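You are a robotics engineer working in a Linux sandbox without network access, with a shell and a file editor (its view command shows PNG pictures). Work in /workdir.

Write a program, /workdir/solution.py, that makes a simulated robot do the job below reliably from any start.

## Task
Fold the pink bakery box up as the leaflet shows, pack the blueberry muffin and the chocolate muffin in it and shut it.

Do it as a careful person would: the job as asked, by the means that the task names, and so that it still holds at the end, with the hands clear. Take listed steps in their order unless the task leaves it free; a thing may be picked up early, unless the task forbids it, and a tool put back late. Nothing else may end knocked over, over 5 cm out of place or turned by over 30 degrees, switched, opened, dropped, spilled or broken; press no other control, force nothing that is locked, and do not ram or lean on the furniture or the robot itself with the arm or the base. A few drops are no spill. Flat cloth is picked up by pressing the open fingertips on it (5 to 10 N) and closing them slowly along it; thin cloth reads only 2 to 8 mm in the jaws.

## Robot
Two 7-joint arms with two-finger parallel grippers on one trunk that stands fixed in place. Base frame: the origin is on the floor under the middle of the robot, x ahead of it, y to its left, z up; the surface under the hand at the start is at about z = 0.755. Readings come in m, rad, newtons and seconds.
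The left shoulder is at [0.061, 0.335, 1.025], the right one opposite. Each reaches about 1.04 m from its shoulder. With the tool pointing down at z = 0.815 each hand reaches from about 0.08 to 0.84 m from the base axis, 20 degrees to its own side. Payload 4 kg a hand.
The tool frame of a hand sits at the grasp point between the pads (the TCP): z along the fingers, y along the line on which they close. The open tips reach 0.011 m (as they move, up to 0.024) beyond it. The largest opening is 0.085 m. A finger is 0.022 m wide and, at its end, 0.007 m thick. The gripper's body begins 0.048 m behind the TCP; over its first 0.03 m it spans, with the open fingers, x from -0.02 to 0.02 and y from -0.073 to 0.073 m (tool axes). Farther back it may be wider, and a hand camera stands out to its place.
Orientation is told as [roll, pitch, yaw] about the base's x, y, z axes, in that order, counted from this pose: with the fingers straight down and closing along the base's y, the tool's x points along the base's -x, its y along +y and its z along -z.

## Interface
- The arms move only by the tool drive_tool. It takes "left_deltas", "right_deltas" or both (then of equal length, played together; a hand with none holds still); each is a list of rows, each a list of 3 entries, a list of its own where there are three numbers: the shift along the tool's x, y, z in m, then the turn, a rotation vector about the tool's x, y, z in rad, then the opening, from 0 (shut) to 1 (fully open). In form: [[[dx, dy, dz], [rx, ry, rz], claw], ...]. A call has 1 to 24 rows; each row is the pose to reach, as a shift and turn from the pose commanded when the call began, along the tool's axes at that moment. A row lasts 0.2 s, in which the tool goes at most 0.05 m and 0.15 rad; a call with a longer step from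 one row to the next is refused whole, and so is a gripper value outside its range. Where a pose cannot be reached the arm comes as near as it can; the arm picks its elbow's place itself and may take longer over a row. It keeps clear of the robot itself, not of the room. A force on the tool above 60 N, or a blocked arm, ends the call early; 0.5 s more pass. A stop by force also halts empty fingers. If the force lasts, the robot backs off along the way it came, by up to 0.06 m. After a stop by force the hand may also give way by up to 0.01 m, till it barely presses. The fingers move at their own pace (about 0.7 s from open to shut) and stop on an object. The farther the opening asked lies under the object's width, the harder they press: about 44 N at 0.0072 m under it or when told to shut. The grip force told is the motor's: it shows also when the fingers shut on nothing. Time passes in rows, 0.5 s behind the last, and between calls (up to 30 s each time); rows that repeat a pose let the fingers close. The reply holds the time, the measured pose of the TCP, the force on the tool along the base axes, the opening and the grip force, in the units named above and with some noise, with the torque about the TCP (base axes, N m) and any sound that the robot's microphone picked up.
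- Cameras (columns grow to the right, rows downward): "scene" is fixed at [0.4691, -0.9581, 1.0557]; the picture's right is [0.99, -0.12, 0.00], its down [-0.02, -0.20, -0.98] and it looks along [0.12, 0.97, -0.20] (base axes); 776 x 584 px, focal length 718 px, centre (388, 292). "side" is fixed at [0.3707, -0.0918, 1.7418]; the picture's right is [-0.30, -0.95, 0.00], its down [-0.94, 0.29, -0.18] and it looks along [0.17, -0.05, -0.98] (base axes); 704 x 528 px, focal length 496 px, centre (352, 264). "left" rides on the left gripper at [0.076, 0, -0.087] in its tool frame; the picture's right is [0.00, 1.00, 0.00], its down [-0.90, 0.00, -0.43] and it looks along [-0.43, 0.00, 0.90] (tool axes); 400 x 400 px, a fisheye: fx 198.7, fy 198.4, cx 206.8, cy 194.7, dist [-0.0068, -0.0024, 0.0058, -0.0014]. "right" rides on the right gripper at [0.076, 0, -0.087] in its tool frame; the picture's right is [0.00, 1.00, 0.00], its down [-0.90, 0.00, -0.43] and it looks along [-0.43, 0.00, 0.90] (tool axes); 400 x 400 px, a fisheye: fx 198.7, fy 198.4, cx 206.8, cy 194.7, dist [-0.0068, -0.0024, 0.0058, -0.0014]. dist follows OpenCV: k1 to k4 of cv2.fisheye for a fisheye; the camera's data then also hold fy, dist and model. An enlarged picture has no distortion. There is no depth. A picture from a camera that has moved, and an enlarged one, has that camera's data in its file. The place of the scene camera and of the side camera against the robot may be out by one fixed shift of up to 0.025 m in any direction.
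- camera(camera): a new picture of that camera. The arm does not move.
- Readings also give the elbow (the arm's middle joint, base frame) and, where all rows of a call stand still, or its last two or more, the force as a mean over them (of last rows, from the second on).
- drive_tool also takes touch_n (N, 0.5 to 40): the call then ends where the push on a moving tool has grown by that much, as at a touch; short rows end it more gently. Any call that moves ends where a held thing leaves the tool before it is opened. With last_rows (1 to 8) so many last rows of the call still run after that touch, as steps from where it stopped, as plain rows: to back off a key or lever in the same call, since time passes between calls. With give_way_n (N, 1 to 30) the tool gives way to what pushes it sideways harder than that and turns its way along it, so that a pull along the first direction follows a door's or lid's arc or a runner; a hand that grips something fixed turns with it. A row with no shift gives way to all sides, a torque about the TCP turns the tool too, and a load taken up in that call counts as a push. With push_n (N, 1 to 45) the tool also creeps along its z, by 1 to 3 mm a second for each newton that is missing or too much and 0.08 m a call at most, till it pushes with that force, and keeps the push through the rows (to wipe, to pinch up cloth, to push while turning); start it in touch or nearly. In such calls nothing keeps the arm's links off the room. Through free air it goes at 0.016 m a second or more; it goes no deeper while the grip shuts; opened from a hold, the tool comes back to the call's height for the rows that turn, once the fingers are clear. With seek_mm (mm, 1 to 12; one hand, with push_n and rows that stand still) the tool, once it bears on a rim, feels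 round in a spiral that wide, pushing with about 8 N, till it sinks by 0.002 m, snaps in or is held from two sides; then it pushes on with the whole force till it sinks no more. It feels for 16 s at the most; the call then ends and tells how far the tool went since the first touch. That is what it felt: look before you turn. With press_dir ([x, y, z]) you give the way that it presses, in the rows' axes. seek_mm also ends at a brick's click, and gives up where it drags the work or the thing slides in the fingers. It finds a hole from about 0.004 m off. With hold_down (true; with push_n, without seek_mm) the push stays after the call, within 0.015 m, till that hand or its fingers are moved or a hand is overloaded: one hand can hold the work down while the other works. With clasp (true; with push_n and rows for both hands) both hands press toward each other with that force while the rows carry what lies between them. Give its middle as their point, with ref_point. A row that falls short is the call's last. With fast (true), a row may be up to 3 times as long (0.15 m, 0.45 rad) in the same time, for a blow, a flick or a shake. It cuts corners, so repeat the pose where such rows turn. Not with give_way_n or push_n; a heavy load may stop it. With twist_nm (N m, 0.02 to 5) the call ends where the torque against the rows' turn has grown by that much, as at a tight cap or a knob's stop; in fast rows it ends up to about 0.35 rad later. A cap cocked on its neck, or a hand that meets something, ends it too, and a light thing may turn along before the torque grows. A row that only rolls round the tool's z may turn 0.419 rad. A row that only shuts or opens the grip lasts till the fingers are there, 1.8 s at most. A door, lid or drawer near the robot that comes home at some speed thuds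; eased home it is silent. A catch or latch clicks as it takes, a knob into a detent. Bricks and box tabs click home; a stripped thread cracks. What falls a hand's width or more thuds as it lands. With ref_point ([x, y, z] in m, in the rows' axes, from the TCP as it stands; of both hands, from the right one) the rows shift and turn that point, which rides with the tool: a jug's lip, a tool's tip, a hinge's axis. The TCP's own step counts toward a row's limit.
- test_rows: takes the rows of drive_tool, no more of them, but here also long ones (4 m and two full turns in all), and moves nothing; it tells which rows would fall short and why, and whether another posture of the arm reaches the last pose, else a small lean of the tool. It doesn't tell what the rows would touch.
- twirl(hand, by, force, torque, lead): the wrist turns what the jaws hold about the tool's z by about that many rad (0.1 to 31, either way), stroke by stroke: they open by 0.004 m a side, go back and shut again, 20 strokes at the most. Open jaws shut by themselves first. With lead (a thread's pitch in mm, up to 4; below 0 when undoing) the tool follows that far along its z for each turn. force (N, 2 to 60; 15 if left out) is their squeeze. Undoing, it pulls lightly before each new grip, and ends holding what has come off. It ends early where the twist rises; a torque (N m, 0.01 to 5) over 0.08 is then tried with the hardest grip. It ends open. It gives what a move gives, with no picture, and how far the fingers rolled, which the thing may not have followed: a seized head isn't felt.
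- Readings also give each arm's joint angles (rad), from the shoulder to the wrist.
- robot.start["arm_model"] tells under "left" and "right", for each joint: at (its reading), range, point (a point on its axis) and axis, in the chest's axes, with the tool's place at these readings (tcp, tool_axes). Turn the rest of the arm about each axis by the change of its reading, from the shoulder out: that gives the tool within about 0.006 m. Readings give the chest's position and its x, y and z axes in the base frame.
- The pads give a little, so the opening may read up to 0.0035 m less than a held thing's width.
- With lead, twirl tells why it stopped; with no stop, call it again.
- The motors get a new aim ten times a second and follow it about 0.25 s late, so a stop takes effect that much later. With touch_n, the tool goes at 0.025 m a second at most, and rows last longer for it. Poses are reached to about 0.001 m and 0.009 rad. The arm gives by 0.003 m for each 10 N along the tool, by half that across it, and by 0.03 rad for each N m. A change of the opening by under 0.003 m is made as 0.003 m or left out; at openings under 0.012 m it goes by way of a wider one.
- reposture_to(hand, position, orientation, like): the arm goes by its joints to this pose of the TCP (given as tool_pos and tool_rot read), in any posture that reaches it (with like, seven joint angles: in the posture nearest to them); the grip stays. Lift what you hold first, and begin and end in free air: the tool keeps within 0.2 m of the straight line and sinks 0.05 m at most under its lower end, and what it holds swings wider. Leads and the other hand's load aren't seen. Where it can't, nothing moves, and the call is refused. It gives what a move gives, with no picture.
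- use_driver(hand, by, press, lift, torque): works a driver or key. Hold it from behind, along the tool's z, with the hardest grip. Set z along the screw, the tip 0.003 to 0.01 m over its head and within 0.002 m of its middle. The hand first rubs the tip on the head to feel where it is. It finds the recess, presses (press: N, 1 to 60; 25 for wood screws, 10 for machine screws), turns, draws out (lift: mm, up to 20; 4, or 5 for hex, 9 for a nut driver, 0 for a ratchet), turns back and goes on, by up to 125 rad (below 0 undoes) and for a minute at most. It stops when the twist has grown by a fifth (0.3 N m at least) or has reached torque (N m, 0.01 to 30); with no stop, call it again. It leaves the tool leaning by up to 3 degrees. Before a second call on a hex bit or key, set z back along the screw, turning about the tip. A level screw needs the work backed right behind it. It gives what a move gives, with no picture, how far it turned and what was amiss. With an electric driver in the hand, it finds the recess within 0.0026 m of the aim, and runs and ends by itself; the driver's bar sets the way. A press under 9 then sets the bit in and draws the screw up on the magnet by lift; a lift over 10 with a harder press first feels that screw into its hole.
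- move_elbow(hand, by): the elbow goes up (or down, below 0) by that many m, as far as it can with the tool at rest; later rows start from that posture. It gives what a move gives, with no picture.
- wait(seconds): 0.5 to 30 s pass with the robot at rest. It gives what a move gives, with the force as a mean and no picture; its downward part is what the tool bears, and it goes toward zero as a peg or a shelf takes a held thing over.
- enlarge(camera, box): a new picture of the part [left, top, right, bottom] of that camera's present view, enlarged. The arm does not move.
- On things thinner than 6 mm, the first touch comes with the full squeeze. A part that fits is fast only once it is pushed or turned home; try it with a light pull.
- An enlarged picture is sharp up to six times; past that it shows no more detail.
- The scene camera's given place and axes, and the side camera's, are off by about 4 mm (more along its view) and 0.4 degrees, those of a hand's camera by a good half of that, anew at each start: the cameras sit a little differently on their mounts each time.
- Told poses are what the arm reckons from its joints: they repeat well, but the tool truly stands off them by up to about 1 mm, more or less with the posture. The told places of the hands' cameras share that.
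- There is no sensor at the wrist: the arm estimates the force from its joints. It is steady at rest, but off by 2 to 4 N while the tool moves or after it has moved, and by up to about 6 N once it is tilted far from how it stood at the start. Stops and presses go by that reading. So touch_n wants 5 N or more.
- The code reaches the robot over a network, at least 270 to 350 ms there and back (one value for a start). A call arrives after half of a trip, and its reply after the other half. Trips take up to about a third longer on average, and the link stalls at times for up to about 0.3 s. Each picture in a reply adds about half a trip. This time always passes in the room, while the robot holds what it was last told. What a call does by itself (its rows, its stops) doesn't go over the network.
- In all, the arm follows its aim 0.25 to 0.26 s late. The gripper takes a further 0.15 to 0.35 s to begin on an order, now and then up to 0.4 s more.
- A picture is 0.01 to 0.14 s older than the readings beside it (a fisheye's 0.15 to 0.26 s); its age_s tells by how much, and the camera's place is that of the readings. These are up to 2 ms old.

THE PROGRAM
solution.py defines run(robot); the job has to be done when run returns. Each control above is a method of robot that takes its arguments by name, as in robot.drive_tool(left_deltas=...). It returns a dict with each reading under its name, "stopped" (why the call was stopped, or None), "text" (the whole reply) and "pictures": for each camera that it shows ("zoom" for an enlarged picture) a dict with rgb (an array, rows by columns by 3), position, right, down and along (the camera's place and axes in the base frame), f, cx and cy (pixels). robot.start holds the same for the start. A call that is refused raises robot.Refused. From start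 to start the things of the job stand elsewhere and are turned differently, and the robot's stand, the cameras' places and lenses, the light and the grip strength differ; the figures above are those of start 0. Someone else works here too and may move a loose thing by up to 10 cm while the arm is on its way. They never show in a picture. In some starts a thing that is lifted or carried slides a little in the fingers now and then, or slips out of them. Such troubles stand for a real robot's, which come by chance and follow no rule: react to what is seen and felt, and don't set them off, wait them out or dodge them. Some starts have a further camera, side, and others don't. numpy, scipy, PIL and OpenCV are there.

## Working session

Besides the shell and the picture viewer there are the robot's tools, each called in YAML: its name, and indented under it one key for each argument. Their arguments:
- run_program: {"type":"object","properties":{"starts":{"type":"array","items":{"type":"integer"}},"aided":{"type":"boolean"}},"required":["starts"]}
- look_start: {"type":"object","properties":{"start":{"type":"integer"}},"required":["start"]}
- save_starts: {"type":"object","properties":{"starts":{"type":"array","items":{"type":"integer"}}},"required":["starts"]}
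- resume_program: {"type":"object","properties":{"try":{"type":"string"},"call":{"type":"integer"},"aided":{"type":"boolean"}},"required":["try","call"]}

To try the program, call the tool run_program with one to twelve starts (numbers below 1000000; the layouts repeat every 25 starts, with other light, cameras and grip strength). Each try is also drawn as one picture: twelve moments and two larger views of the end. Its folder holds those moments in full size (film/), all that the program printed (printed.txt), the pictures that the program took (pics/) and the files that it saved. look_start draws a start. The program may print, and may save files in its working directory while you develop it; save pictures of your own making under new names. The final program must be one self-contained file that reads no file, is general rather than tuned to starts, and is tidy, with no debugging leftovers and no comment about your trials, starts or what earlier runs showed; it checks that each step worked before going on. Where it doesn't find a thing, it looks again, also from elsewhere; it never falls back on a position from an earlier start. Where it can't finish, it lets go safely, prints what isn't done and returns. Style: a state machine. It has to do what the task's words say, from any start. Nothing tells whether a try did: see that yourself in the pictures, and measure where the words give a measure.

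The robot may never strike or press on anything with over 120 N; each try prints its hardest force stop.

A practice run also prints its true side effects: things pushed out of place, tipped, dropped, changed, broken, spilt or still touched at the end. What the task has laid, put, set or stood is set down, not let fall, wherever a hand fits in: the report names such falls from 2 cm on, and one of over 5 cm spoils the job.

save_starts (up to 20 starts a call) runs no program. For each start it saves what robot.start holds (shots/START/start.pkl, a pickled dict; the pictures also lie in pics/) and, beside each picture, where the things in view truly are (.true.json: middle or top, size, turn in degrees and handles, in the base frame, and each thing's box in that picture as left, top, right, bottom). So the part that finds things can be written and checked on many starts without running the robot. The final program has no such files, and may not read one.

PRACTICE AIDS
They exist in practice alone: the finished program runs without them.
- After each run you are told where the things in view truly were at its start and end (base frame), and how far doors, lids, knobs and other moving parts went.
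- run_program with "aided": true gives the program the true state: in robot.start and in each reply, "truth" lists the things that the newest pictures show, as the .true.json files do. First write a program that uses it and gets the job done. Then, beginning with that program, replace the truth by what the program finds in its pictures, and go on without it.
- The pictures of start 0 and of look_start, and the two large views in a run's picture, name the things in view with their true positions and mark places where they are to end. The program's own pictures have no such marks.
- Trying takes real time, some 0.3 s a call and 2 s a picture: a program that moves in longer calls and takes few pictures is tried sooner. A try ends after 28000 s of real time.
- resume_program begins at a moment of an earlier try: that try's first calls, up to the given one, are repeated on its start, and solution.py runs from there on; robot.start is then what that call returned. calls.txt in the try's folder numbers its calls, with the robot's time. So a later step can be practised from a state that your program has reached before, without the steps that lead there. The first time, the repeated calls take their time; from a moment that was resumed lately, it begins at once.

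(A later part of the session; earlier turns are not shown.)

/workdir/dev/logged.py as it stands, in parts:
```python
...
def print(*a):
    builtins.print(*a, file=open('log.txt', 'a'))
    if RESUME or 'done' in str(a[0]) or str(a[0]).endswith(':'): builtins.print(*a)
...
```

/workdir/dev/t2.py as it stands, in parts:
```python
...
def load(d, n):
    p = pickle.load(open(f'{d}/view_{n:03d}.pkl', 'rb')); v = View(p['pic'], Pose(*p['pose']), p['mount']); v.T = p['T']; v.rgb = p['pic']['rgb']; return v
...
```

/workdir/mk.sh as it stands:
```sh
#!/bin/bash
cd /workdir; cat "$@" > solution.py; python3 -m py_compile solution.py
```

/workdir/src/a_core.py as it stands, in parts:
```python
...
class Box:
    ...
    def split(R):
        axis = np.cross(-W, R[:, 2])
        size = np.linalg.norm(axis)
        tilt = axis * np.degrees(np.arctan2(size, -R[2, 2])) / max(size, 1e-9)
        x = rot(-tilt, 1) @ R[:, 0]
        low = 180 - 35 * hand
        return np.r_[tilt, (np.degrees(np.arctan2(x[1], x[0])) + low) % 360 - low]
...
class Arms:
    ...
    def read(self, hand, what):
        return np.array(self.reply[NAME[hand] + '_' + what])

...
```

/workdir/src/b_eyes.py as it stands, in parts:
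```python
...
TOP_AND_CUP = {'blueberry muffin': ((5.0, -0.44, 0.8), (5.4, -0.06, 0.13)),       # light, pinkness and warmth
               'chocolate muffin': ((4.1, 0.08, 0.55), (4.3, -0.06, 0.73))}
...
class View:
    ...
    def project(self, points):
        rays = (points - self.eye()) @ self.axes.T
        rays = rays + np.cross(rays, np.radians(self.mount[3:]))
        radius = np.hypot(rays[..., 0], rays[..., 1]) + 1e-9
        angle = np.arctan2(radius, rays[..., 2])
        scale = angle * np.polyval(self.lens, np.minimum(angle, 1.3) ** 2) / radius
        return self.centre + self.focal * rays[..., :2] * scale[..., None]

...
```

run_program:
  starts: [201,205,210,216,220,222]
  aided: true

```text
start 201: the program ran to its end; ended at 659 s after 317 calls; force stops 0; side effects: none; picture: runs/071_start201/film.png
truly, at the start (base frame, m): pink bakery box middle [0.437, -0.045, 0.756], turned -103.0 degrees; blueberry muffin middle [0.607, 0.193, 0.787], turned -107.0 degrees; pink bakery box inside top [0.441, -0.046, 0.757], turned -103.0 degrees; chocolate muffin middle [0.511, 0.222, 0.787], turned -67.0 degrees; pink bakery box right back ear middle [0.488, -0.151, 0.756], turned to 0.0 degrees (shut 90.0, open 0.0); pink bakery box right lid wing middle [0.561, -0.166, 0.756], turned to 0.0 degrees (shut 90.0, open 0.0); pink bakery box right wall top middle [0.406, -0.182, 0.756], turned to -0.0 degrees (shut 90.0, open 0.0); pink bakery box right inner wall middle [0.399, -0.214, 0.756], turned to -0.0 degrees (shut 90.0, open 0.0); pink bakery box right outer wall middle [0.414, -0.15, 0.756], turned to -0.0 degrees (shut 90.0, open 0.0); pink bakery box back wall middle [0.51, -0.062, 0.756], turned to -0.0 degrees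 (shut 90.0, open 0.0); pink bakery box lid middle [0.582, -0.078, 0.756], turned to -0.0 degrees (shut 90.0, open 0.0); pink bakery box right front ear middle [0.346, -0.119, 0.756], turned to -0.0 degrees (shut 90.0, open 0.0); pink bakery box tuck flap middle [0.65, -0.094, 0.756], turned to -0.0 degrees (shut 90.0, open 0.0); muffin board middle [0.559, 0.207, 0.761], turned 73.0 degrees; pink bakery box front wall middle [0.365, -0.029, 0.756], turned to 0.0 degrees (shut 90.0, open 0.0); pink bakery box left back ear middle [0.528, 0.028, 0.756], turned to 0.0 degrees (shut 90.0, open 0.0)
truly, at the end (base frame, m): pink bakery box middle [0.409, -0.194, 0.756], turned -86.0 degrees; blueberry muffin middle [0.607, 0.193, 0.787], turned -107.0 degrees; pink bakery box inside top [0.413, -0.194, 0.757], turned -86.0 degrees; chocolate muffin middle [0.379, -0.095, 0.781], turned 74.0 degrees; pink bakery box left lid wing middle [0.494, -0.098, 0.849], turned to 0.0 degrees (shut 90.0, open 0.0); pink bakery box right wall top middle [0.414, -0.268, 0.818], turned to 87.7 degrees (shut 90.0, open 0.0); pink bakery box left wall top middle [0.404, -0.12, 0.818], turned to 87.9 degrees (shut 90.0, open 0.0); pink bakery box right lid wing middle [0.505, -0.278, 0.849], turned to 1.3 degrees (shut 90.0, open 0.0); pink bakery box right outer wall middle [0.414, -0.27, 0.787], turned to 89.6 degrees (shut 90.0, open 0.0); pink bakery box right front ear middle [0.39, -0.269, 0.785], turned to 89.3 degrees (shut 90.0, open 0.0); pink bakery box left outer wall middle [0.404, -0.118, 0.787], turned to 89.6 degrees (shut 90.0, open 0.0); pink bakery box right inner wall middle [0.414, -0.265, 0.788], turned to 91.6 degrees (shut 90.0, open 0.0); pink bakery box left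 inner wall middle [0.405, -0.123, 0.788], turned to 91.5 degrees (shut 90.0, open 0.0); pink bakery box left front ear middle [0.38, -0.122, 0.785], turned to 89.3 degrees (shut 90.0, open 0.0); pink bakery box left back ear middle [0.444, -0.118, 0.79], turned to 89.8 degrees (shut 90.0, open 0.0); pink bakery box right back ear middle [0.454, -0.265, 0.79], turned to 90.0 degrees (shut 90.0, open 0.0)
truly, parts that move: pink bakery box right back ear turns from 90 (shut) to 0 (open) degrees: 0 at the start, -17.4 to 155.2 on the way, 90 at the end; pink bakery box right lid wing turns from 90 (shut) to 0 (open) degrees: 0 at the start, 0 to 1.4 on the way, 1.3 at the end; pink bakery box right wall top turns from 90 (shut) to 0 (open) degrees: -0 at the start, -0 to 87.7 on the way, 87.7 at the end; pink bakery box right inner wall turns from 90 (shut) to 0 (open) degrees: -0 at the start, -0 to 104.6 on the way, 91.6 at the end; pink bakery box right outer wall turns from 90 (shut) to 0 (open) degrees: -0 at the start, -0 to 90.4 on the way, 89.6 at the end; pink bakery box back wall turns from 90 (shut) to 0 (open) degrees: -0 at the start, -0 to 145.7 on the way, 63.1 at the end; pink bakery box lid turns from 90 (shut) to 0 (open) degrees: -0 at the start, -0.4 to 7.5 on the way, -0.2 at the end; pink bakery box right front ear turns from 90 (shut) to 0 (open) degrees: -0 at the start, -36.6 to 155 on the way, 89.3 at the end
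pack: the muffin is not between the fingers
seek: not in sight: chocolate muffin
seek: not in sight: chocolate muffin
seek: not in sight: chocolate muffin
seek: not in sight: chocolate muffin
seek: not in sight: chocolate muffin
seek: not in sight: chocolate muffin
not done: the blueberry muffin is not packed; the chocolate muffin is not packed; the box is not shut; gave up at the step seek

start 205: the program ran to its end; ended at 793 s after 319 calls; force stops 0; side effects: none; picture: runs/071_start205/film.png
truly, at the start (base frame, m): pink bakery box middle [0.549, -0.154, 0.756], turned -65.0 degrees; blueberry muffin middle [0.592, 0.144, 0.787], turned 159.0 degrees; pink bakery box inside top [0.552, -0.153, 0.757], turned -65.0 degrees; chocolate muffin middle [0.627, 0.238, 0.787], turned -161.0 degrees; pink bakery box front wall middle [0.482, -0.186, 0.756], turned to 0.0 degrees (shut 90.0, open 0.0); pink bakery box right front ear middle [0.522, -0.268, 0.756], turned to -0.0 degrees (shut 90.0, open 0.0); pink bakery box right outer wall middle [0.594, -0.251, 0.756], turned to -0.0 degrees (shut 90.0, open 0.0); pink bakery box left front ear middle [0.444, -0.102, 0.756], turned to -0.0 degrees (shut 90.0, open 0.0); pink bakery box right wall top middle [0.608, -0.281, 0.756], turned to -0.0 degrees (shut 90.0, open 0.0); pink bakery box back wall middle [0.616, -0.123, 0.756], turned to -0.0 degrees (shut 90.0, open 0.0); pink bakery box right back ear middle [0.653, -0.207, 0.756], turned to 0.0 degrees (shut 90.0, open 0.0); pink bakery box left outer wall middle [0.503, -0.057, 0.756], turned to -0.0 degrees (shut 90.0, open 0.0); pink bakery box right inner wall middle [0.622, -0.311, 0.756], turned to -0.0 degrees (shut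 90.0, open 0.0); muffin board middle [0.61, 0.191, 0.761], turned -21.0 degrees; pink bakery box left wall top middle [0.489, -0.027, 0.756], turned to -0.0 degrees (shut 90.0, open 0.0); pink bakery box left back ear middle [0.575, -0.04, 0.756], turned to 0.0 degrees (shut 90.0, open 0.0)
truly, at the end (base frame, m): pink bakery box middle [0.464, -0.189, 0.756], turned -87.0 degrees; blueberry muffin middle [0.48, -0.216, 0.777], turned 157.0 degrees; pink bakery box inside top [0.468, -0.188, 0.757], turned -87.0 degrees; chocolate muffin middle [0.478, -0.158, 0.777], turned 37.0 degrees; pink bakery box left wall top middle [0.461, -0.115, 0.818], turned to 86.8 degrees (shut 90.0, open 0.0); pink bakery box right wall top middle [0.468, -0.262, 0.818], turned to 88.2 degrees (shut 90.0, open 0.0); pink bakery box left outer wall middle [0.461, -0.113, 0.787], turned to 89.6 degrees (shut 90.0, open 0.0); pink bakery box right outer wall middle [0.468, -0.265, 0.787], turned to 89.6 degrees (shut 90.0, open 0.0); pink bakery box right front ear middle [0.442, -0.263, 0.785], turned to 89.3 degrees (shut 90.0, open 0.0); pink bakery box left front ear middle [0.436, -0.116, 0.785], turned to 89.3 degrees (shut 90.0, open 0.0); pink bakery box left inner wall middle [0.461, -0.118, 0.788], turned to 92.5 degrees (shut 90.0, open 0.0); pink bakery box left lid wing middle [0.463, -0.123, 0.793], turned to 95.6 degrees (shut 90.0, open 0.0); pink bakery box right inner wall middle [0.468, -0.259, 0.788], turned to 91.1 degrees (shut 90.0, open 0.0); pink bakery box right lid wing middle [0.468, -0.253, 0.793], turned to 96.6 degrees (shut 90.0, open 0.0); pink bakery box left back ear middle [0.485, -0.114, 0.785], turned to 89.4 degrees (shut 90.0, open 0.0); pink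 bakery box right back ear middle [0.492, -0.261, 0.785], turned to 89.4 degrees (shut 90.0, open 0.0)
truly, parts that move: pink bakery box front wall turns from 90 (shut) to 0 (open) degrees: 0 at the start, 0 to 150.4 on the way, 89.2 at the end; pink bakery box right front ear turns from 90 (shut) to 0 (open) degrees: -0 at the start, -27.7 to 154.1 on the way, 89.3 at the end; pink bakery box right outer wall turns from 90 (shut) to 0 (open) degrees: -0 at the start, -0 to 90.4 on the way, 89.6 at the end; pink bakery box left front ear turns from 90 (shut) to 0 (open) degrees: -0 at the start, -27.7 to 154.6 on the way, 89.3 at the end; pink bakery box right wall top turns from 90 (shut) to 0 (open) degrees: -0 at the start, -0 to 88.2 on the way, 88.2 at the end; pink bakery box back wall turns from 90 (shut) to 0 (open) degrees: -0 at the start, -0 to 146.6 on the way, 91.1 at the end; pink bakery box right back ear turns from 90 (shut) to 0 (open) degrees: 0 at the start, -19.9 to 151.4 on the way, 89.4 at the end; pink bakery box left outer wall turns from 90 (shut) to 0 (open) degrees: -0 at the start, -0 to 90.4 on the way, 89.6 at the end
pack: the muffin is not between the fingers
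stand_up: stopped in row 7 (left hand): the force on the tool changed by as much as was asked; the commanded pose now lies on the row's line, as far along as the tool got
pack: the muffin is not between the fingers
done

start 210: the program ran to its end; ended at 704 s after 290 calls; force stops 0; side effects: none; picture: runs/071_start210/film.png
truly, at the start (base frame, m): pink bakery box middle [0.46, -0.143, 0.756], turned -51.0 degrees; blueberry muffin middle [0.472, 0.161, 0.787], turned 116.0 degrees; pink bakery box inside top [0.463, -0.14, 0.757], turned -51.0 degrees; chocolate muffin middle [0.563, 0.205, 0.787], turned 156.0 degrees; muffin board middle [0.518, 0.183, 0.761], turned -64.0 degrees; pink bakery box right outer wall middle [0.527, -0.226, 0.756], turned to -0.0 degrees (shut 90.0, open 0.0); pink bakery box right wall top middle [0.548, -0.252, 0.756], turned to -0.0 degrees (shut 90.0, open 0.0); pink bakery box right back ear middle [0.574, -0.17, 0.756], turned to 0.0 degrees (shut 90.0, open 0.0); pink bakery box right front ear middle [0.461, -0.26, 0.756], turned to -0.0 degrees (shut 90.0, open 0.0); pink bakery box back wall middle [0.519, -0.096, 0.756], turned to -0.0 degrees (shut 90.0, open 0.0); pink bakery box right inner wall middle [0.568, -0.278, 0.756], turned to -0.0 degrees (shut 90.0, open 0.0); pink bakery box front wall middle [0.402, -0.189, 0.756], turned to 0.0 degrees (shut 90.0, open 0.0); pink bakery box right lid wing middle [0.632, -0.121, 0.756], turned to 0.0 degrees (shut 90.0, open 0.0); pink bakery box lid middle [0.576, -0.051, 0.756], turned to -0.0 degrees (shut 90.0, open 0.0); pink bakery box left back ear middle [0.459, -0.026, 0.756], turned to 0.0 degrees (shut 90.0, open 0.0);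 pink bakery box left outer wall middle [0.393, -0.059, 0.756], turned to -0.0 degrees (shut 90.0, open 0.0)
truly, at the end (base frame, m): pink bakery box middle [0.415, -0.187, 0.756], turned -87.0 degrees; blueberry muffin middle [0.431, -0.214, 0.777], turned -138.0 degrees; pink bakery box inside top [0.419, -0.187, 0.757], turned -87.0 degrees; chocolate muffin middle [0.427, -0.155, 0.777], turned 35.0 degrees; pink bakery box left wall top middle [0.411, -0.113, 0.818], turned to 87.8 degrees (shut 90.0, open 0.0); pink bakery box right wall top middle [0.419, -0.26, 0.818], turned to 88.8 degrees (shut 90.0, open 0.0); pink bakery box left outer wall middle [0.41, -0.111, 0.787], turned to 89.6 degrees (shut 90.0, open 0.0); pink bakery box right front ear middle [0.394, -0.262, 0.785], turned to 89.3 degrees (shut 90.0, open 0.0); pink bakery box right outer wall middle [0.419, -0.263, 0.787], turned to 89.6 degrees (shut 90.0, open 0.0); pink bakery box left front ear middle [0.385, -0.115, 0.785], turned to 89.3 degrees (shut 90.0, open 0.0); pink bakery box left inner wall middle [0.411, -0.116, 0.788], turned to 91.6 degrees (shut 90.0, open 0.0); pink bakery box left lid wing middle [0.412, -0.121, 0.793], turned to 95.4 degrees (shut 90.0, open 0.0); pink bakery box right inner wall middle [0.419, -0.258, 0.788], turned to 90.5 degrees (shut 90.0, open 0.0); pink bakery box right lid wing middle [0.419, -0.252, 0.793], turned to 95.7 degrees (shut 90.0, open 0.0); pink bakery box left back ear middle [0.435, -0.112, 0.785], turned to 89.4 degrees (shut 90.0, open 0.0); pink bakery box right back ear middle [0.443, -0.259, 0.785], turned to 89.4 degrees (shut 90.0, open 0.0)
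truly, parts that move: pink bakery box right outer wall turns from 90 (shut) to 0 (open) degrees: -0 at the start, -0 to 90.4 on the way, 89.6 at the end; pink bakery box right wall top turns from 90 (shut) to 0 (open) degrees: -0 at the start, -0 to 88.8 on the way, 88.8 at the end; pink bakery box right back ear turns from 90 (shut) to 0 (open) degrees: 0 at the start, -13.4 to 154.1 on the way, 89.4 at the end; pink bakery box right front ear turns from 90 (shut) to 0 (open) degrees: -0 at the start, -35.4 to 152.3 on the way, 89.3 at the end; pink bakery box back wall turns from 90 (shut) to 0 (open) degrees: -0 at the start, -0 to 144.6 on the way, 91.2 at the end; pink bakery box right inner wall turns from 90 (shut) to 0 (open) degrees: -0 at the start, -0 to 106.4 on the way, 90.5 at the end; pink bakery box front wall turns from 90 (shut) to 0 (open) degrees: 0 at the start, 0 to 152 on the way, 89.2 at the end; pink bakery box right lid wing turns from 90 (shut) to 0 (open) degrees: 0 at the start, -0.6 to 162.6 on the way, 95.7 at the end
pack: the muffin is not between the fingers
pack: the muffin is not between the fingers
done

start 216: the program ran to its end; ended at 637 s after 305 calls; force stops 0; side effects: none; picture: runs/071_start216/film.png
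truly, at the start (base frame, m): pink bakery box middle [0.501, -0.112, 0.756], turned -78.0 degrees; blueberry muffin middle [0.53, 0.237, 0.787], turned -38.0 degrees; pink bakery box inside top [0.505, -0.111, 0.757], turned -78.0 degrees; chocolate muffin middle [0.468, 0.158, 0.788], turned 2.0 degrees; pink bakery box right outer wall middle [0.523, -0.216, 0.756], turned to -0.0 degrees (shut 90.0, open 0.0); muffin board middle [0.499, 0.197, 0.762], turned 142.0 degrees; pink bakery box right wall top middle [0.53, -0.249, 0.756], turned to 0.0 degrees (shut 90.0, open 0.0); pink bakery box right front ear middle [0.449, -0.217, 0.756], turned to -0.0 degrees (shut 90.0, open 0.0); pink bakery box right inner wall middle [0.537, -0.281, 0.756], turned to 0.0 degrees (shut 90.0, open 0.0); pink bakery box right back ear middle [0.591, -0.187, 0.756], turned to 0.0 degrees (shut 90.0, open 0.0); pink bakery box front wall middle [0.429, -0.127, 0.756], turned to -0.0 degrees (shut 90.0, open 0.0); pink bakery box back wall middle [0.574, -0.096, 0.756], turned to 0.0 degrees (shut 90.0, open 0.0); pink bakery box right lid wing middle [0.664, -0.169, 0.756], turned to 0.0 degrees (shut 90.0, open 0.0); pink bakery box left inner wall middle [0.465, 0.057, 0.756], turned to -0.1 degrees (shut 90.0, open 0.0); pink bakery box lid middle [0.646, -0.081, 0.756], turned to 0.0 degrees (shut 90.0, open 0.0); pink bakery box left front ear middle [0.411, -0.037, 0.756], turned to -0.0 degrees (shut 90.0, open 0.0)
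truly, at the end (base frame, m): pink bakery box middle [0.413, -0.19, 0.756], turned -88.0 degrees; blueberry muffin middle [0.53, 0.236, 0.787], turned -38.0 degrees; pink bakery box inside top [0.417, -0.19, 0.757], turned -88.0 degrees; chocolate muffin middle [0.494, -0.045, 0.775], turned -93.0 degrees; pink bakery box left lid wing middle [0.493, -0.097, 0.852], turned to 0.0 degrees (shut 90.0, open 0.0); pink bakery box right lid wing middle [0.5, -0.278, 0.852], turned to 1.3 degrees (shut 90.0, open 0.0); pink bakery box right wall top middle [0.416, -0.264, 0.818], turned to 95.5 degrees (shut 90.0, open 0.0); pink bakery box left wall top middle [0.41, -0.117, 0.818], turned to 87.9 degrees (shut 90.0, open 0.0); pink bakery box right outer wall middle [0.416, -0.266, 0.787], turned to 89.6 degrees (shut 90.0, open 0.0); pink bakery box right front ear middle [0.391, -0.265, 0.785], turned to 89.3 degrees (shut 90.0, open 0.0); pink bakery box left outer wall middle [0.41, -0.114, 0.787], turned to 89.6 degrees (shut 90.0, open 0.0); pink bakery box right inner wall middle [0.416, -0.261, 0.787], turned to 83.8 degrees (shut 90.0, open 0.0); pink bakery box left front ear middle [0.386, -0.118, 0.785], turned to 89.3 degrees (shut 90.0, open 0.0); pink bakery box left inner wall middle [0.41, -0.12, 0.788], turned to 91.4 degrees (shut 90.0, open 0.0); pink bakery box left back ear middle [0.449, -0.116, 0.79], turned to 89.6 degrees (shut 90.0, open 0.0); pink bakery box right back ear middle [0.455, -0.263, 0.79], turned to 89.3 degrees (shut 90.0, open 0.0)
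truly, parts that move: pink bakery box right outer wall turns from 90 (shut) to 0 (open) degrees: -0 at the start, -0 to 90.4 on the way, 89.6 at the end; pink bakery box right wall top turns from 90 (shut) to 0 (open) degrees: 0 at the start, 0 to 103.4 on the way, 95.5 at the end; pink bakery box right front ear turns from 90 (shut) to 0 (open) degrees: -0 at the start, -36.4 to 156.6 on the way, 89.3 at the end; pink bakery box right inner wall turns from 90 (shut) to 0 (open) degrees: 0 at the start, 0 to 106.7 on the way, 83.8 at the end; pink bakery box right back ear turns from 90 (shut) to 0 (open) degrees: 0 at the start, -18.5 to 152.6 on the way, 89.3 at the end; pink bakery box front wall turns from 90 (shut) to 0 (open) degrees: -0 at the start, -0 to 152.2 on the way, 89.9 at the end; pink bakery box back wall turns from 90 (shut) to 0 (open) degrees: 0 at the start, 0 to 146.1 on the way, 64.6 at the end; pink bakery box right lid wing turns from 90 (shut) to 0 (open) degrees: 0 at the start, 0 to 1.5 on the way, 1.3 at the end
pack: the muffin is not between the fingers
seek: not in sight: chocolate muffin
seek: not in sight: chocolate muffin
seek: not in sight: chocolate muffin
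seek: not in sight: chocolate muffin
seek: not in sight: chocolate muffin
seek: not in sight: chocolate muffin
not done: the blueberry muffin is not packed; the chocolate muffin is not packed; the box is not shut; gave up at the step seek

start 220: the program ran to its end; ended at 706 s after 281 calls; force stops 0; side effects: none; picture: runs/071_start220/film.png
truly, at the start (base frame, m): pink bakery box middle [0.471, -0.134, 0.756], turned -104.0 degrees; blueberry muffin middle [0.486, 0.162, 0.787], turned 85.0 degrees; pink bakery box inside top [0.474, -0.135, 0.757], turned -104.0 degrees; chocolate muffin middle [0.586, 0.154, 0.787], turned 125.0 degrees; pink bakery box back wall middle [0.543, -0.152, 0.756], turned to -0.0 degrees (shut 90.0, open 0.0); muffin board middle [0.536, 0.158, 0.761], turned -95.0 degrees; pink bakery box right back ear middle [0.519, -0.241, 0.756], turned to 0.0 degrees (shut 90.0, open 0.0); pink bakery box right outer wall middle [0.445, -0.238, 0.756], turned to -0.0 degrees (shut 90.0, open 0.0); pink bakery box lid middle [0.614, -0.17, 0.756], turned to -0.0 degrees (shut 90.0, open 0.0); pink bakery box right lid wing middle [0.592, -0.257, 0.756], turned to 0.0 degrees (shut 90.0, open 0.0); pink bakery box right wall top middle [0.437, -0.271, 0.756], turned to -0.0 degrees (shut 90.0, open 0.0); pink bakery box left back ear middle [0.563, -0.062, 0.756], turned to 0.0 degrees (shut 90.0, open 0.0); pink bakery box front wall middle [0.399, -0.117, 0.756], turned to 0.0 degrees (shut 90.0, open 0.0); pink bakery box right front ear middle [0.378, -0.206, 0.756], turned to -0.0 degrees (shut 90.0, open 0.0); pink bakery box right inner wall middle [0.429, -0.302, 0.756], turned to -0.0 degrees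 (shut 90.0, open 0.0); pink bakery box left outer wall middle [0.496, -0.03, 0.756], turned to -0.0 degrees (shut 90.0, open 0.0)
truly, at the end (base frame, m): pink bakery box middle [0.415, -0.189, 0.756], turned -89.0 degrees; blueberry muffin middle [0.43, -0.216, 0.777], turned -78.0 degrees; pink bakery box inside top [0.419, -0.189, 0.757], turned -89.0 degrees; chocolate muffin middle [0.429, -0.159, 0.777], turned -1.0 degrees; pink bakery box right wall top middle [0.417, -0.262, 0.818], turned to 90.1 degrees (shut 90.0, open 0.0); pink bakery box left wall top middle [0.413, -0.115, 0.818], turned to 87.6 degrees (shut 90.0, open 0.0); pink bakery box right outer wall middle [0.417, -0.265, 0.787], turned to 89.6 degrees (shut 90.0, open 0.0); pink bakery box right front ear middle [0.391, -0.263, 0.785], turned to 89.4 degrees (shut 90.0, open 0.0); pink bakery box left outer wall middle [0.413, -0.113, 0.787], turned to 89.6 degrees (shut 90.0, open 0.0); pink bakery box right lid wing middle [0.418, -0.254, 0.793], turned to 95.6 degrees (shut 90.0, open 0.0); pink bakery box right inner wall middle [0.416, -0.26, 0.788], turned to 89.2 degrees (shut 90.0, open 0.0); pink bakery box left front ear middle [0.388, -0.116, 0.785], turned to 89.3 degrees (shut 90.0, open 0.0); pink bakery box left inner wall middle [0.413, -0.118, 0.788], turned to 91.7 degrees (shut 90.0, open 0.0); pink bakery box left lid wing middle [0.414, -0.123, 0.794], turned to 95.9 degrees (shut 90.0, open 0.0); pink bakery box right back ear middle [0.441, -0.262, 0.785], turned to 89.4 degrees (shut 90.0, open 0.0); pink bakery box left back ear middle [0.437, -0.114, 0.785], turned to 89.4 degrees (shut 90.0, open 0.0)
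truly, parts that move: pink bakery box back wall turns from 90 (shut) to 0 (open) degrees: -0 at the start, -0 to 146.8 on the way, 91.2 at the end; pink bakery box right back ear turns from 90 (shut) to 0 (open) degrees: 0 at the start, -20.6 to 154.3 on the way, 89.4 at the end; pink bakery box right outer wall turns from 90 (shut) to 0 (open) degrees: -0 at the start, -0 to 90.5 on the way, 89.6 at the end; pink bakery box lid turns from 90 (shut) to 0 (open) degrees: -0 at the start, -2.8 to 91.5 on the way, 91.5 at the end; pink bakery box right lid wing turns from 90 (shut) to 0 (open) degrees: 0 at the start, -0.4 to 162.3 on the way, 95.6 at the end; pink bakery box right wall top turns from 90 (shut) to 0 (open) degrees: -0 at the start, -0 to 90.8 on the way, 90.1 at the end; pink bakery box left back ear turns from 90 (shut) to 0 (open) degrees: 0 at the start, -20.6 to 151.3 on the way, 89.4 at the end; pink bakery box front wall turns from 90 (shut) to 0 (open) degrees: 0 at the start, 0 to 153.9 on the way, 89.4 at the end
pack: the muffin is not between the fingers
pack: the muffin is not between the fingers
done

start 222: the program ran to its end; ended at 728 s after 291 calls; force stops 0; side effects: none; picture: runs/071_start222/film.png
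truly, at the start (base frame, m): pink bakery box middle [0.506, -0.135, 0.756], turned -91.0 degrees; blueberry muffin middle [0.478, 0.162, 0.787], turned 84.0 degrees; pink bakery box inside top [0.51, -0.135, 0.757], turned -91.0 degrees; chocolate muffin middle [0.577, 0.152, 0.787], turned 124.0 degrees; pink bakery box right outer wall middle [0.505, -0.242, 0.756], turned to -0.0 degrees (shut 90.0, open 0.0); pink bakery box right wall top middle [0.504, -0.275, 0.756], turned to -0.0 degrees (shut 90.0, open 0.0); pink bakery box right front ear middle [0.432, -0.226, 0.756], turned to -0.0 degrees (shut 90.0, open 0.0); pink bakery box right back ear middle [0.577, -0.228, 0.756], turned to 0.0 degrees (shut 90.0, open 0.0); pink bakery box right inner wall middle [0.504, -0.308, 0.756], turned to -0.0 degrees (shut 90.0, open 0.0); pink bakery box front wall middle [0.432, -0.134, 0.756], turned to 0.0 degrees (shut 90.0, open 0.0); pink bakery box back wall middle [0.58, -0.136, 0.756], turned to -0.0 degrees (shut 90.0, open 0.0); pink bakery box right lid wing middle [0.653, -0.227, 0.756], turned to 0.0 degrees (shut 90.0, open 0.0); pink bakery box lid middle [0.654, -0.137, 0.756], turned to -0.0 degrees (shut 90.0, open 0.0); pink bakery box left front ear middle [0.434, -0.042, 0.756], turned to -0.0 degrees (shut 90.0, open 0.0); pink bakery box left outer wall middle [0.507, -0.028, 0.756], turned to -0.0 degrees (shut 90.0, open 0.0); pink bakery box left back ear middle [0.579, -0.044, 0.756], turned to 0.0 degrees (shut 90.0, open 0.0)
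truly, at the end (base frame, m): pink bakery box middle [0.407, -0.188, 0.756], turned -87.0 degrees; blueberry muffin middle [0.424, -0.216, 0.777], turned -35.0 degrees; pink bakery box inside top [0.411, -0.188, 0.757], turned -87.0 degrees; chocolate muffin middle [0.42, -0.157, 0.777], turned 71.0 degrees; pink bakery box right wall top middle [0.411, -0.262, 0.818], turned to 90.3 degrees (shut 90.0, open 0.0); pink bakery box left wall top middle [0.402, -0.114, 0.818], turned to 86.8 degrees (shut 90.0, open 0.0); pink bakery box right front ear middle [0.386, -0.263, 0.785], turned to 89.3 degrees (shut 90.0, open 0.0); pink bakery box right outer wall middle [0.411, -0.264, 0.787], turned to 89.6 degrees (shut 90.0, open 0.0); pink bakery box left outer wall middle [0.402, -0.112, 0.787], turned to 89.6 degrees (shut 90.0, open 0.0); pink bakery box left front ear middle [0.377, -0.116, 0.785], turned to 89.3 degrees (shut 90.0, open 0.0); pink bakery box left inner wall middle [0.402, -0.117, 0.788], turned to 92.5 degrees (shut 90.0, open 0.0); pink bakery box right inner wall middle [0.411, -0.259, 0.788], turned to 89.0 degrees (shut 90.0, open 0.0); pink bakery box left lid wing middle [0.404, -0.123, 0.793], turned to 96.0 degrees (shut 90.0, open 0.0); pink bakery box right lid wing middle [0.411, -0.252, 0.794], turned to 99.1 degrees (shut 90.0, open 0.0); pink bakery box left back ear middle [0.426, -0.113, 0.785], turned to 89.4 degrees (shut 90.0, open 0.0); pink bakery box right back ear middle [0.435, -0.26, 0.785], turned to 89.4 degrees (shut 90.0, open 0.0)
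truly, parts that move: pink bakery box right outer wall turns from 90 (shut) to 0 (open) degrees: -0 at the start, -0 to 90.4 on the way, 89.6 at the end; pink bakery box right wall top turns from 90 (shut) to 0 (open) degrees: -0 at the start, -0 to 92.7 on the way, 90.3 at the end; pink bakery box right front ear turns from 90 (shut) to 0 (open) degrees: -0 at the start, -32.6 to 153.7 on the way, 89.3 at the end; pink bakery box right back ear turns from 90 (shut) to 0 (open) degrees: 0 at the start, -16.9 to 154.7 on the way, 89.4 at the end; pink bakery box right inner wall turns from 90 (shut) to 0 (open) degrees: -0 at the start, -0 to 107.2 on the way, 89 at the end; pink bakery box front wall turns from 90 (shut) to 0 (open) degrees: 0 at the start, 0 to 151.5 on the way, 89.2 at the end; pink bakery box back wall turns from 90 (shut) to 0 (open) degrees: -0 at the start, -0 to 145.6 on the way, 91.1 at the end; pink bakery box right lid wing turns from 90 (shut) to 0 (open) degrees: 0 at the start, -0.9 to 168 on the way, 99.1 at the end
pack: the muffin is not between the fingers
pack: the muffin is not between the fingers
done
```

```bash
cd /workdir && for s in 201 216; do echo == $s; sed -n '/DROP/,$p' runs/071_start$s/log.txt | head -22 | cut -c1-170; done; for s in 205 210 220 222; do echo == $s; sed -n '/DROP/,$p' runs/071_start$s/log.txt | grep -E 'DROP|toppled.* 25 |stand_up|^\[.* (seek|pack)' | cut -c1-130; done
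```

```text
== 201
DROP at 145 80
pack: the muffin is not between the fingers
[130] t=384 pack chocolate muffin [ 410.9 -193.   -86.1] [ 8.  -0.1] ag=0.95  (0s)
        err [-0.9  1.9 -0.1] 
     132 choc 0.09 [ 358.9 -244.   756.6]
     toppled 132 choc 52 1.6 0.05 [ 358.9 -245.   756.6] 32
     134 choc 0.10 [ 358.9 -242.   756.6]
     toppled 134 choc 52 1.6 0.05 [ 358.9 -206.   756.6] 32
     toppled 137 choc 100 6.0 0.19 [383.  -99.3 761. ] 288
     toppled 139 choc 25 0 0.06 [389.  -95.3 755. ] 336
     toppled 141 choc 100 6.0 0.07 [366.3 -59.5 761. ] 120
     toppled 143 choc 100 6.0 0.06 [554.6 124.2 761. ] 176
     toppled 145 choc 100 6.0 0.06 [509. 303. 761.] 0
seek: not in sight: chocolate muffin
[161] t=429 seek [ 410.3 -193.   -86.1] [-0.  -0.6] ag=0.96  (0s)
        err [-0.9  1.3 -0.1] 
     163 choc 0.10 [ 358.3 -195.   756.6]
     toppled 163 choc 52 1.6 0.05 [ 358.3 -204.   756.6] 32
     165 choc 0.10 [ 358.3 -244.   756.6]
     toppled 165 choc 52 1.6 0.05 [ 358.3 -206.   756.6] 32
     toppled 168 choc 100 6.0 0.20 [382.5 -98.3 761. ] 288
     toppled 170 choc 25 0 0.07 [388.5 -95.3 755. ] 336
== 216
DROP at 130 87
pack: the muffin is not between the fingers
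[141] t=401 pack chocolate muffin [ 414.  -190.2  -87.8] [-0.3 -0.2] ag=0.99  (0s)
        err [0.2 1.  0.2] rt=89/96 ri=89/84
     143 choc 0.09 [ 362.  -195.2  756.6]
     toppled 143 choc 52 1.6 0.04 [ 362.  -242.2  756.6] 40
     145 choc 0.10 [ 362.  -239.2  756.6]
     toppled 145 choc 52 1.6 0.04 [ 362.  -230.2  756.6] 40
   reposture 147 left [-0.449, 0.909, -1.23, 2.18, 0.887, 0.185, 0.279]
     toppled 149 choc 100 6.0 0.07 [466.1 -85.7 761. ] 152
     toppled 151 choc 100 6.0 0.08 [409.7 102.6 761. ] 0
     toppled 153 choc 100 6.0 0.06 [457.3 251.  761. ] 336
seek: not in sight: chocolate muffin
[169] t=444 seek [ 414.6 -190.3  -87.8] [0.1 0.6] ag=0.99  (0s)
        err [0.4 1.6 0.2] rt=89/96 ri=89/84
     171 choc 0.10 [ 362.6 -192.3  756.6]
     toppled 171 choc 52 1.6 0.04 [ 362.6 -242.3  756.6] 40
     173 choc 0.08 [ 362.6 -174.3  756.6]
     toppled 173 choc 52 1.6 0.03 [ 362.6 -235.3  756.6] 48
     toppled 176 choc 100 6.0 0.07 [466.5 -85.8 761. ] 152
     toppled 178 choc 100 6.0 0.07 [408.9 101.6 761. ] 0
     toppled 180 choc 100 6.0 0.07 [416.3 203.  761. ] 352
== 205
DROP at 146 78
[133] t=379 pack blueberry muffin [ 467.  -187.6  -91. ] [0.1 0.3] ag=0.96  (0s)
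     toppled 142 blue 25 0 0.56 [494.2 -70.9 755. ] 344
[145] t=397 seek [ 467.  -187.5  -91. ] [-0.1 -0. ] ag=0.95  (0s)
stand_up: stopped in row 7 (left hand): the force on the tool changed by as much as was asked; the commanded pose now lies on the 
[154] t=415 stand_up blueberry muffin [ 468.9 -196.   -90.8] [8.5 2.1] ag=0.97  (0s)
     toppled 164 blue 25 0 0.54 [494.6 -70.2 755. ] 344
[167] t=437 seek [ 469.2 -196.   -90.8] [-0.   0.2] ag=0.96  (0s)
[185] t=483 stand_up blueberry muffin [ 469.  -195.9  -90.8] [-0.  -0.1] ag=0.97  (0s)
[200] t=514 pack blueberry muffin [ 469.5 -196.7  -90.5] [0.8 0.5] ag=0.97 bac=64 (0s)
[206] t=521 seek [ 469.5 -196.8  -90.5] [0.1 0. ] ag=0.96  (0s)
DROP at 119 93
[226] t=558 pack chocolate muffin [ 469.5 -196.8  -90.5] [-0.  0.] ag=0.97  (0s)
     toppled 235 choc 25 0 0.23 [498.7 -32.9 755. ] 16
[238] t=577 seek [ 469.5 -196.8  -90.4] [ 0. -0.] ag=0.96  (0s)
[255] t=629 stand_up chocolate muffin [ 469.5 -196.6  -90.5] [-0.1  0. ] ag=0.97  (0s)
[271] t=658 pack chocolate muffin [ 469.9 -196.5  -90.9] [-0.2  0.5] ag=0.97  (0s)
[277] t=665 seek [ 469.9 -196.7  -90.8] [ 0.2 -0. ] ag=0.97  (0s)
== 210
DROP at 146 78
[135] t=378 pack blueberry muffin [ 416.9 -189.7  -90.4] [ 0.5 -0.1] ag=0.98  (0s)
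     toppled 144 blue 25 0 0.49 [375.7 -63.8 755. ] 208
[147] t=396 seek [ 416.8 -189.3  -90.4] [-0.4 -0.1] ag=0.98  (0s)
[163] t=441 stand_up blueberry muffin [ 416.8 -189.   -90.5] [-0.2 -0. ] ag=0.97  (0s)
[178] t=470 pack blueberry muffin [ 418.1 -189.8  -90. ] [0.7 1.3] ag=0.98  (0s)
[184] t=478 seek [ 417.9 -189.5  -90. ] [-0.2 -0.1] ag=0.98  (0s)
DROP at 148 74
[203] t=510 pack chocolate muffin [ 418.1 -189.6  -90.1] [0.1 0.2] ag=0.97  (0s)
     toppled 212 choc 25 0 0.08 [442.3 -52.6 755. ] 344
     toppled 216 choc 25 0 0.08 [439.8 -47.4 755. ] 32
[229] t=548 seek [ 418.3 -189.5  -90. ] [-0.1  0.2] ag=0.97  (0s)
[243] t=574 pack chocolate muffin [ 419.3 -189.1  -91. ] [-0.4  1. ] ag=0.97  (0s)
[249] t=581 seek [ 419.2 -189.3  -90.9] [ 0.3 -0.1] ag=0.98  (0s)
== 220
DROP at 152 68
[131] t=391 pack blueberry muffin [ 421.5 -189.9  -88.7] [-0.  -0.2] ag=0.96  (0s)
     toppled 140 blue 25 0 0.61 [396.6   3.4 755. ] 120
[143] t=409 seek [ 421.6 -189.7  -88.7] [-0.2  0.1] ag=0.96  (0s)
[158] t=446 stand_up blueberry muffin [ 421.  -190.   -88.8] [ 0.2 -0.6] ag=0.95  (0s)
[173] t=475 pack blueberry muffin [ 423.6 -190.3  -88.7] [0.4 2.6] ag=0.97  (0s)
[179] t=483 seek [ 423.5 -190.   -88.8] [-0.2 -0.1] ag=0.96  (0s)
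DROP at 146 77
[198] t=516 pack chocolate muffin [ 423.4 -189.9  -88.9] [-0.2 -0.1] ag=0.96  (0s)
[220] t=548 seek [ 423.5 -189.8  -88.8] [-0.1  0.1] ag=0.95  (0s)
[234] t=574 pack chocolate muffin [ 424.2 -189.4  -89.6] [-0.4  0.7] ag=0.97  (0s)
[240] t=581 seek [ 424.  -189.5  -89.5] [ 0.1 -0.2] ag=0.98  (0s)
== 222
DROP at 147 76
[135] t=387 pack blueberry muffin [ 412.1 -186.6  -89.4] [ 0.1 -0.2] ag=0.98  (0s)
     toppled 144 blue 25 0 0.13 [414.8 -59.5 755. ] 96
     toppled 148 blue 25 0 0.13 [428.3 -53.7 755. ] 144
[160] t=427 seek [ 412.  -186.6  -89.4] [ 0. -0.] ag=0.99  (0s)
[175] t=456 pack blueberry muffin [ 414.2 -186.9  -89.4] [0.3 2.2] ag=0.99  (0s)
[181] t=462 seek [ 414.2 -186.9  -89.4] [-0. -0.] ag=0.99  (0s)
DROP at 146 78
[200] t=496 pack chocolate muffin [ 413.8 -186.9  -89.5] [ 0.  -0.4] ag=0.99  (0s)
     toppled 209 choc 25 0 0.23 [464.7 -34.8 755. ] 0
[212] t=515 seek [ 414.5 -186.9  -89.2] [0.1 0.7] ag=0.99  (0s)
[229] t=564 stand_up chocolate muffin [ 414.4 -186.7  -89.3] [-0.3 -0.1] ag=0.99  (0s)
[244] t=594 pack chocolate muffin [ 415.2 -186.1  -90.2] [-0.5  0.8] ag=0.98  (0s)
[250] t=602 seek [ 415.2 -186.1  -90.2] [-0.   0.1] ag=0.99  (0s)
```

```bash
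cd /workdir && cat > dev/t5.py <<'EOF'
exec(open('dev/t2.py').read().split("if __name__")[0])
ims = []
for d, ns in (('runs/071_start201', (137, 139)), ('runs/071_start216', (149, 151))):
    for n in ns:
        v = load(d, n); t = v.T['chocolate muffin']; print(d, n, t['centre'], t['tilt'], t['yaw'])
        px = v.project(np.array(t['centre']) * 1000).astype(int)
        crop = v.rgb[max(0, px[1] - 60):px[1] + 60, max(0, px[0] - 60):px[0] + 60]
        ims.append(cv2.resize(crop, (300, 300), interpolation=cv2.INTER_CUBIC))
Image.fromarray(np.hstack(ims)).save('pics/drop_fail.png')
for s in (205, 210, 220, 222):
    d = f'runs/071_start{s}'; last = None
    for f in sorted(glob.glob(d + '/view_*.pkl')):
        T = pickle.load(open(f, 'rb'))['T']; now = tuple(round(T[n]['tilt']) for n in TOP_AND_CUP if n in T)
        if now != last: print(s, f[-7:-4], now, end='; ')
        last = now
    print()
EOF
python3 dev/t5.py
```

```text
runs/071_start201 137 [0.379, -0.095, 0.781] 118 74.0
runs/071_start201 139 [0.379, -0.095, 0.781] 118 74.0
runs/071_start216 149 [0.494, -0.045, 0.775] 180 -93.0
runs/071_start216 151 [0.494, -0.045, 0.775] 180 -93.0
205 003 (0, 0); 205 132 (74, 0); 205 184 (0, 0); 205 225 (0, 74); 205 254 (0, 0); 
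210 003 (0, 0); 210 134 (74, 0); 210 162 (0, 0); 
220 003 (0, 0); 220 130 (74, 0); 220 157 (0, 0); 
222 003 (0, 0); 222 199 (0, 74); 222 228 (0, 0); 
```

View /workdir/pics/drop_fail.png

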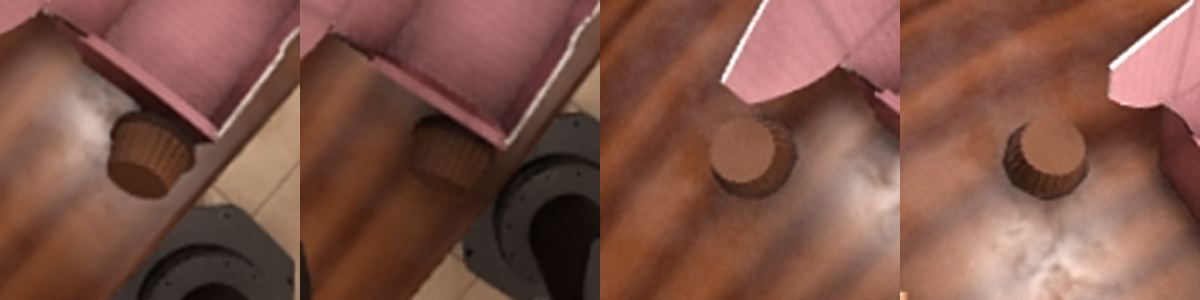

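```bash
cd /workdir && cp -r src src_bak_071 && ./mk.sh src/a_core.py src/b_eyes.py src/c_moves.py src/d_job.py && cp solution.py final_072.py && awk 'length>120{print FILENAME": "FNR}' solution.py; python3 -m pyflakes solution.py 2>&1 | head; grep -nE "open\(|pickle|truth|K\[" solution.py; wc -l solution.py; diff final_067.py solution.py | grep -c '^[<>]'; sed -n '/def search_way/,/def look_again/p;/def stand_up(self, name/,/def fold_far_flaps/p' solution.py
```

```text
python3.13: No module named pyflakes
1425 solution.py
174
    def search_way(self, name):
        """Looks along the way from the box to where the muffin stood, for one that has fallen on its side."""
        board, start, end = board_under(self.homes), self.hands.box.point((-130, 15, 0)), self.homes[name]
        for spot in np.linspace(start, end, 2 + int(np.linalg.norm(end - start) / 120)):
            score, guess, _ = find_toppled(self.view_from(spot + (-50, 40, 0), 200), name, spot, 100, BOARD_TOP / 2)
            if score > FAINT:
                view, height = self.view_from(guess, 200), BOARD_TOP * all(np.abs(board.local(guess)[:2]) < BOARD)
                score, place, heading = find_toppled(view, name, guess, 25, height)
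                standing = find_muffin(view, name, place, 10, height)[0] > 0.5
                if score > FAINT and np.linalg.norm((place - guess)[:2]) < 10 and not standing:
                    self.toppled[name] = place, heading
                    return

    def look_again(self):
    def stand_up(self, name):
        """Stands a toppled muffin up on the nearest free one of the places where the two stood."""
        muffin, heading = self.toppled.pop(name)
        spot = min(self.homes.values(), key=lambda home: (
            any(np.linalg.norm(home - other) < 70 for other in self.muffins.values()), np.linalg.norm(home - SHOULDER)))
        self.hands.stand_up(muffin, heading, spot)
        self.hands.park()
        self.muffins[name] = spot

    def seek(self):
        """Sees which muffins are in the box, and searches the table for any other whose place is not known."""
        box, self.packed = self.hands.box, {}
        for u in (40, 65):
            self.hands.peer(u)
            view = self.eyes.view(LEFT)
            for finder, least in ((find_muffin, CLEAR), (find_toppled, FAINT)):
                for name in self.missing():
                    score, foot = finder(view, name, box.c, 52, 2 * HALF)[:2]
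                    if score > least and abs(box.local(foot)[1]) < DEPTH:
                        self.packed[name] = box.local(foot)[0]
            if not self.missing():
                break
        self.hands.park()
        for name in self.missing():
            self.search_way(name)
        self.search_table()
        self.hands.park()
        del self.attempts['seek',]

    def fold_far_flaps(self):
```

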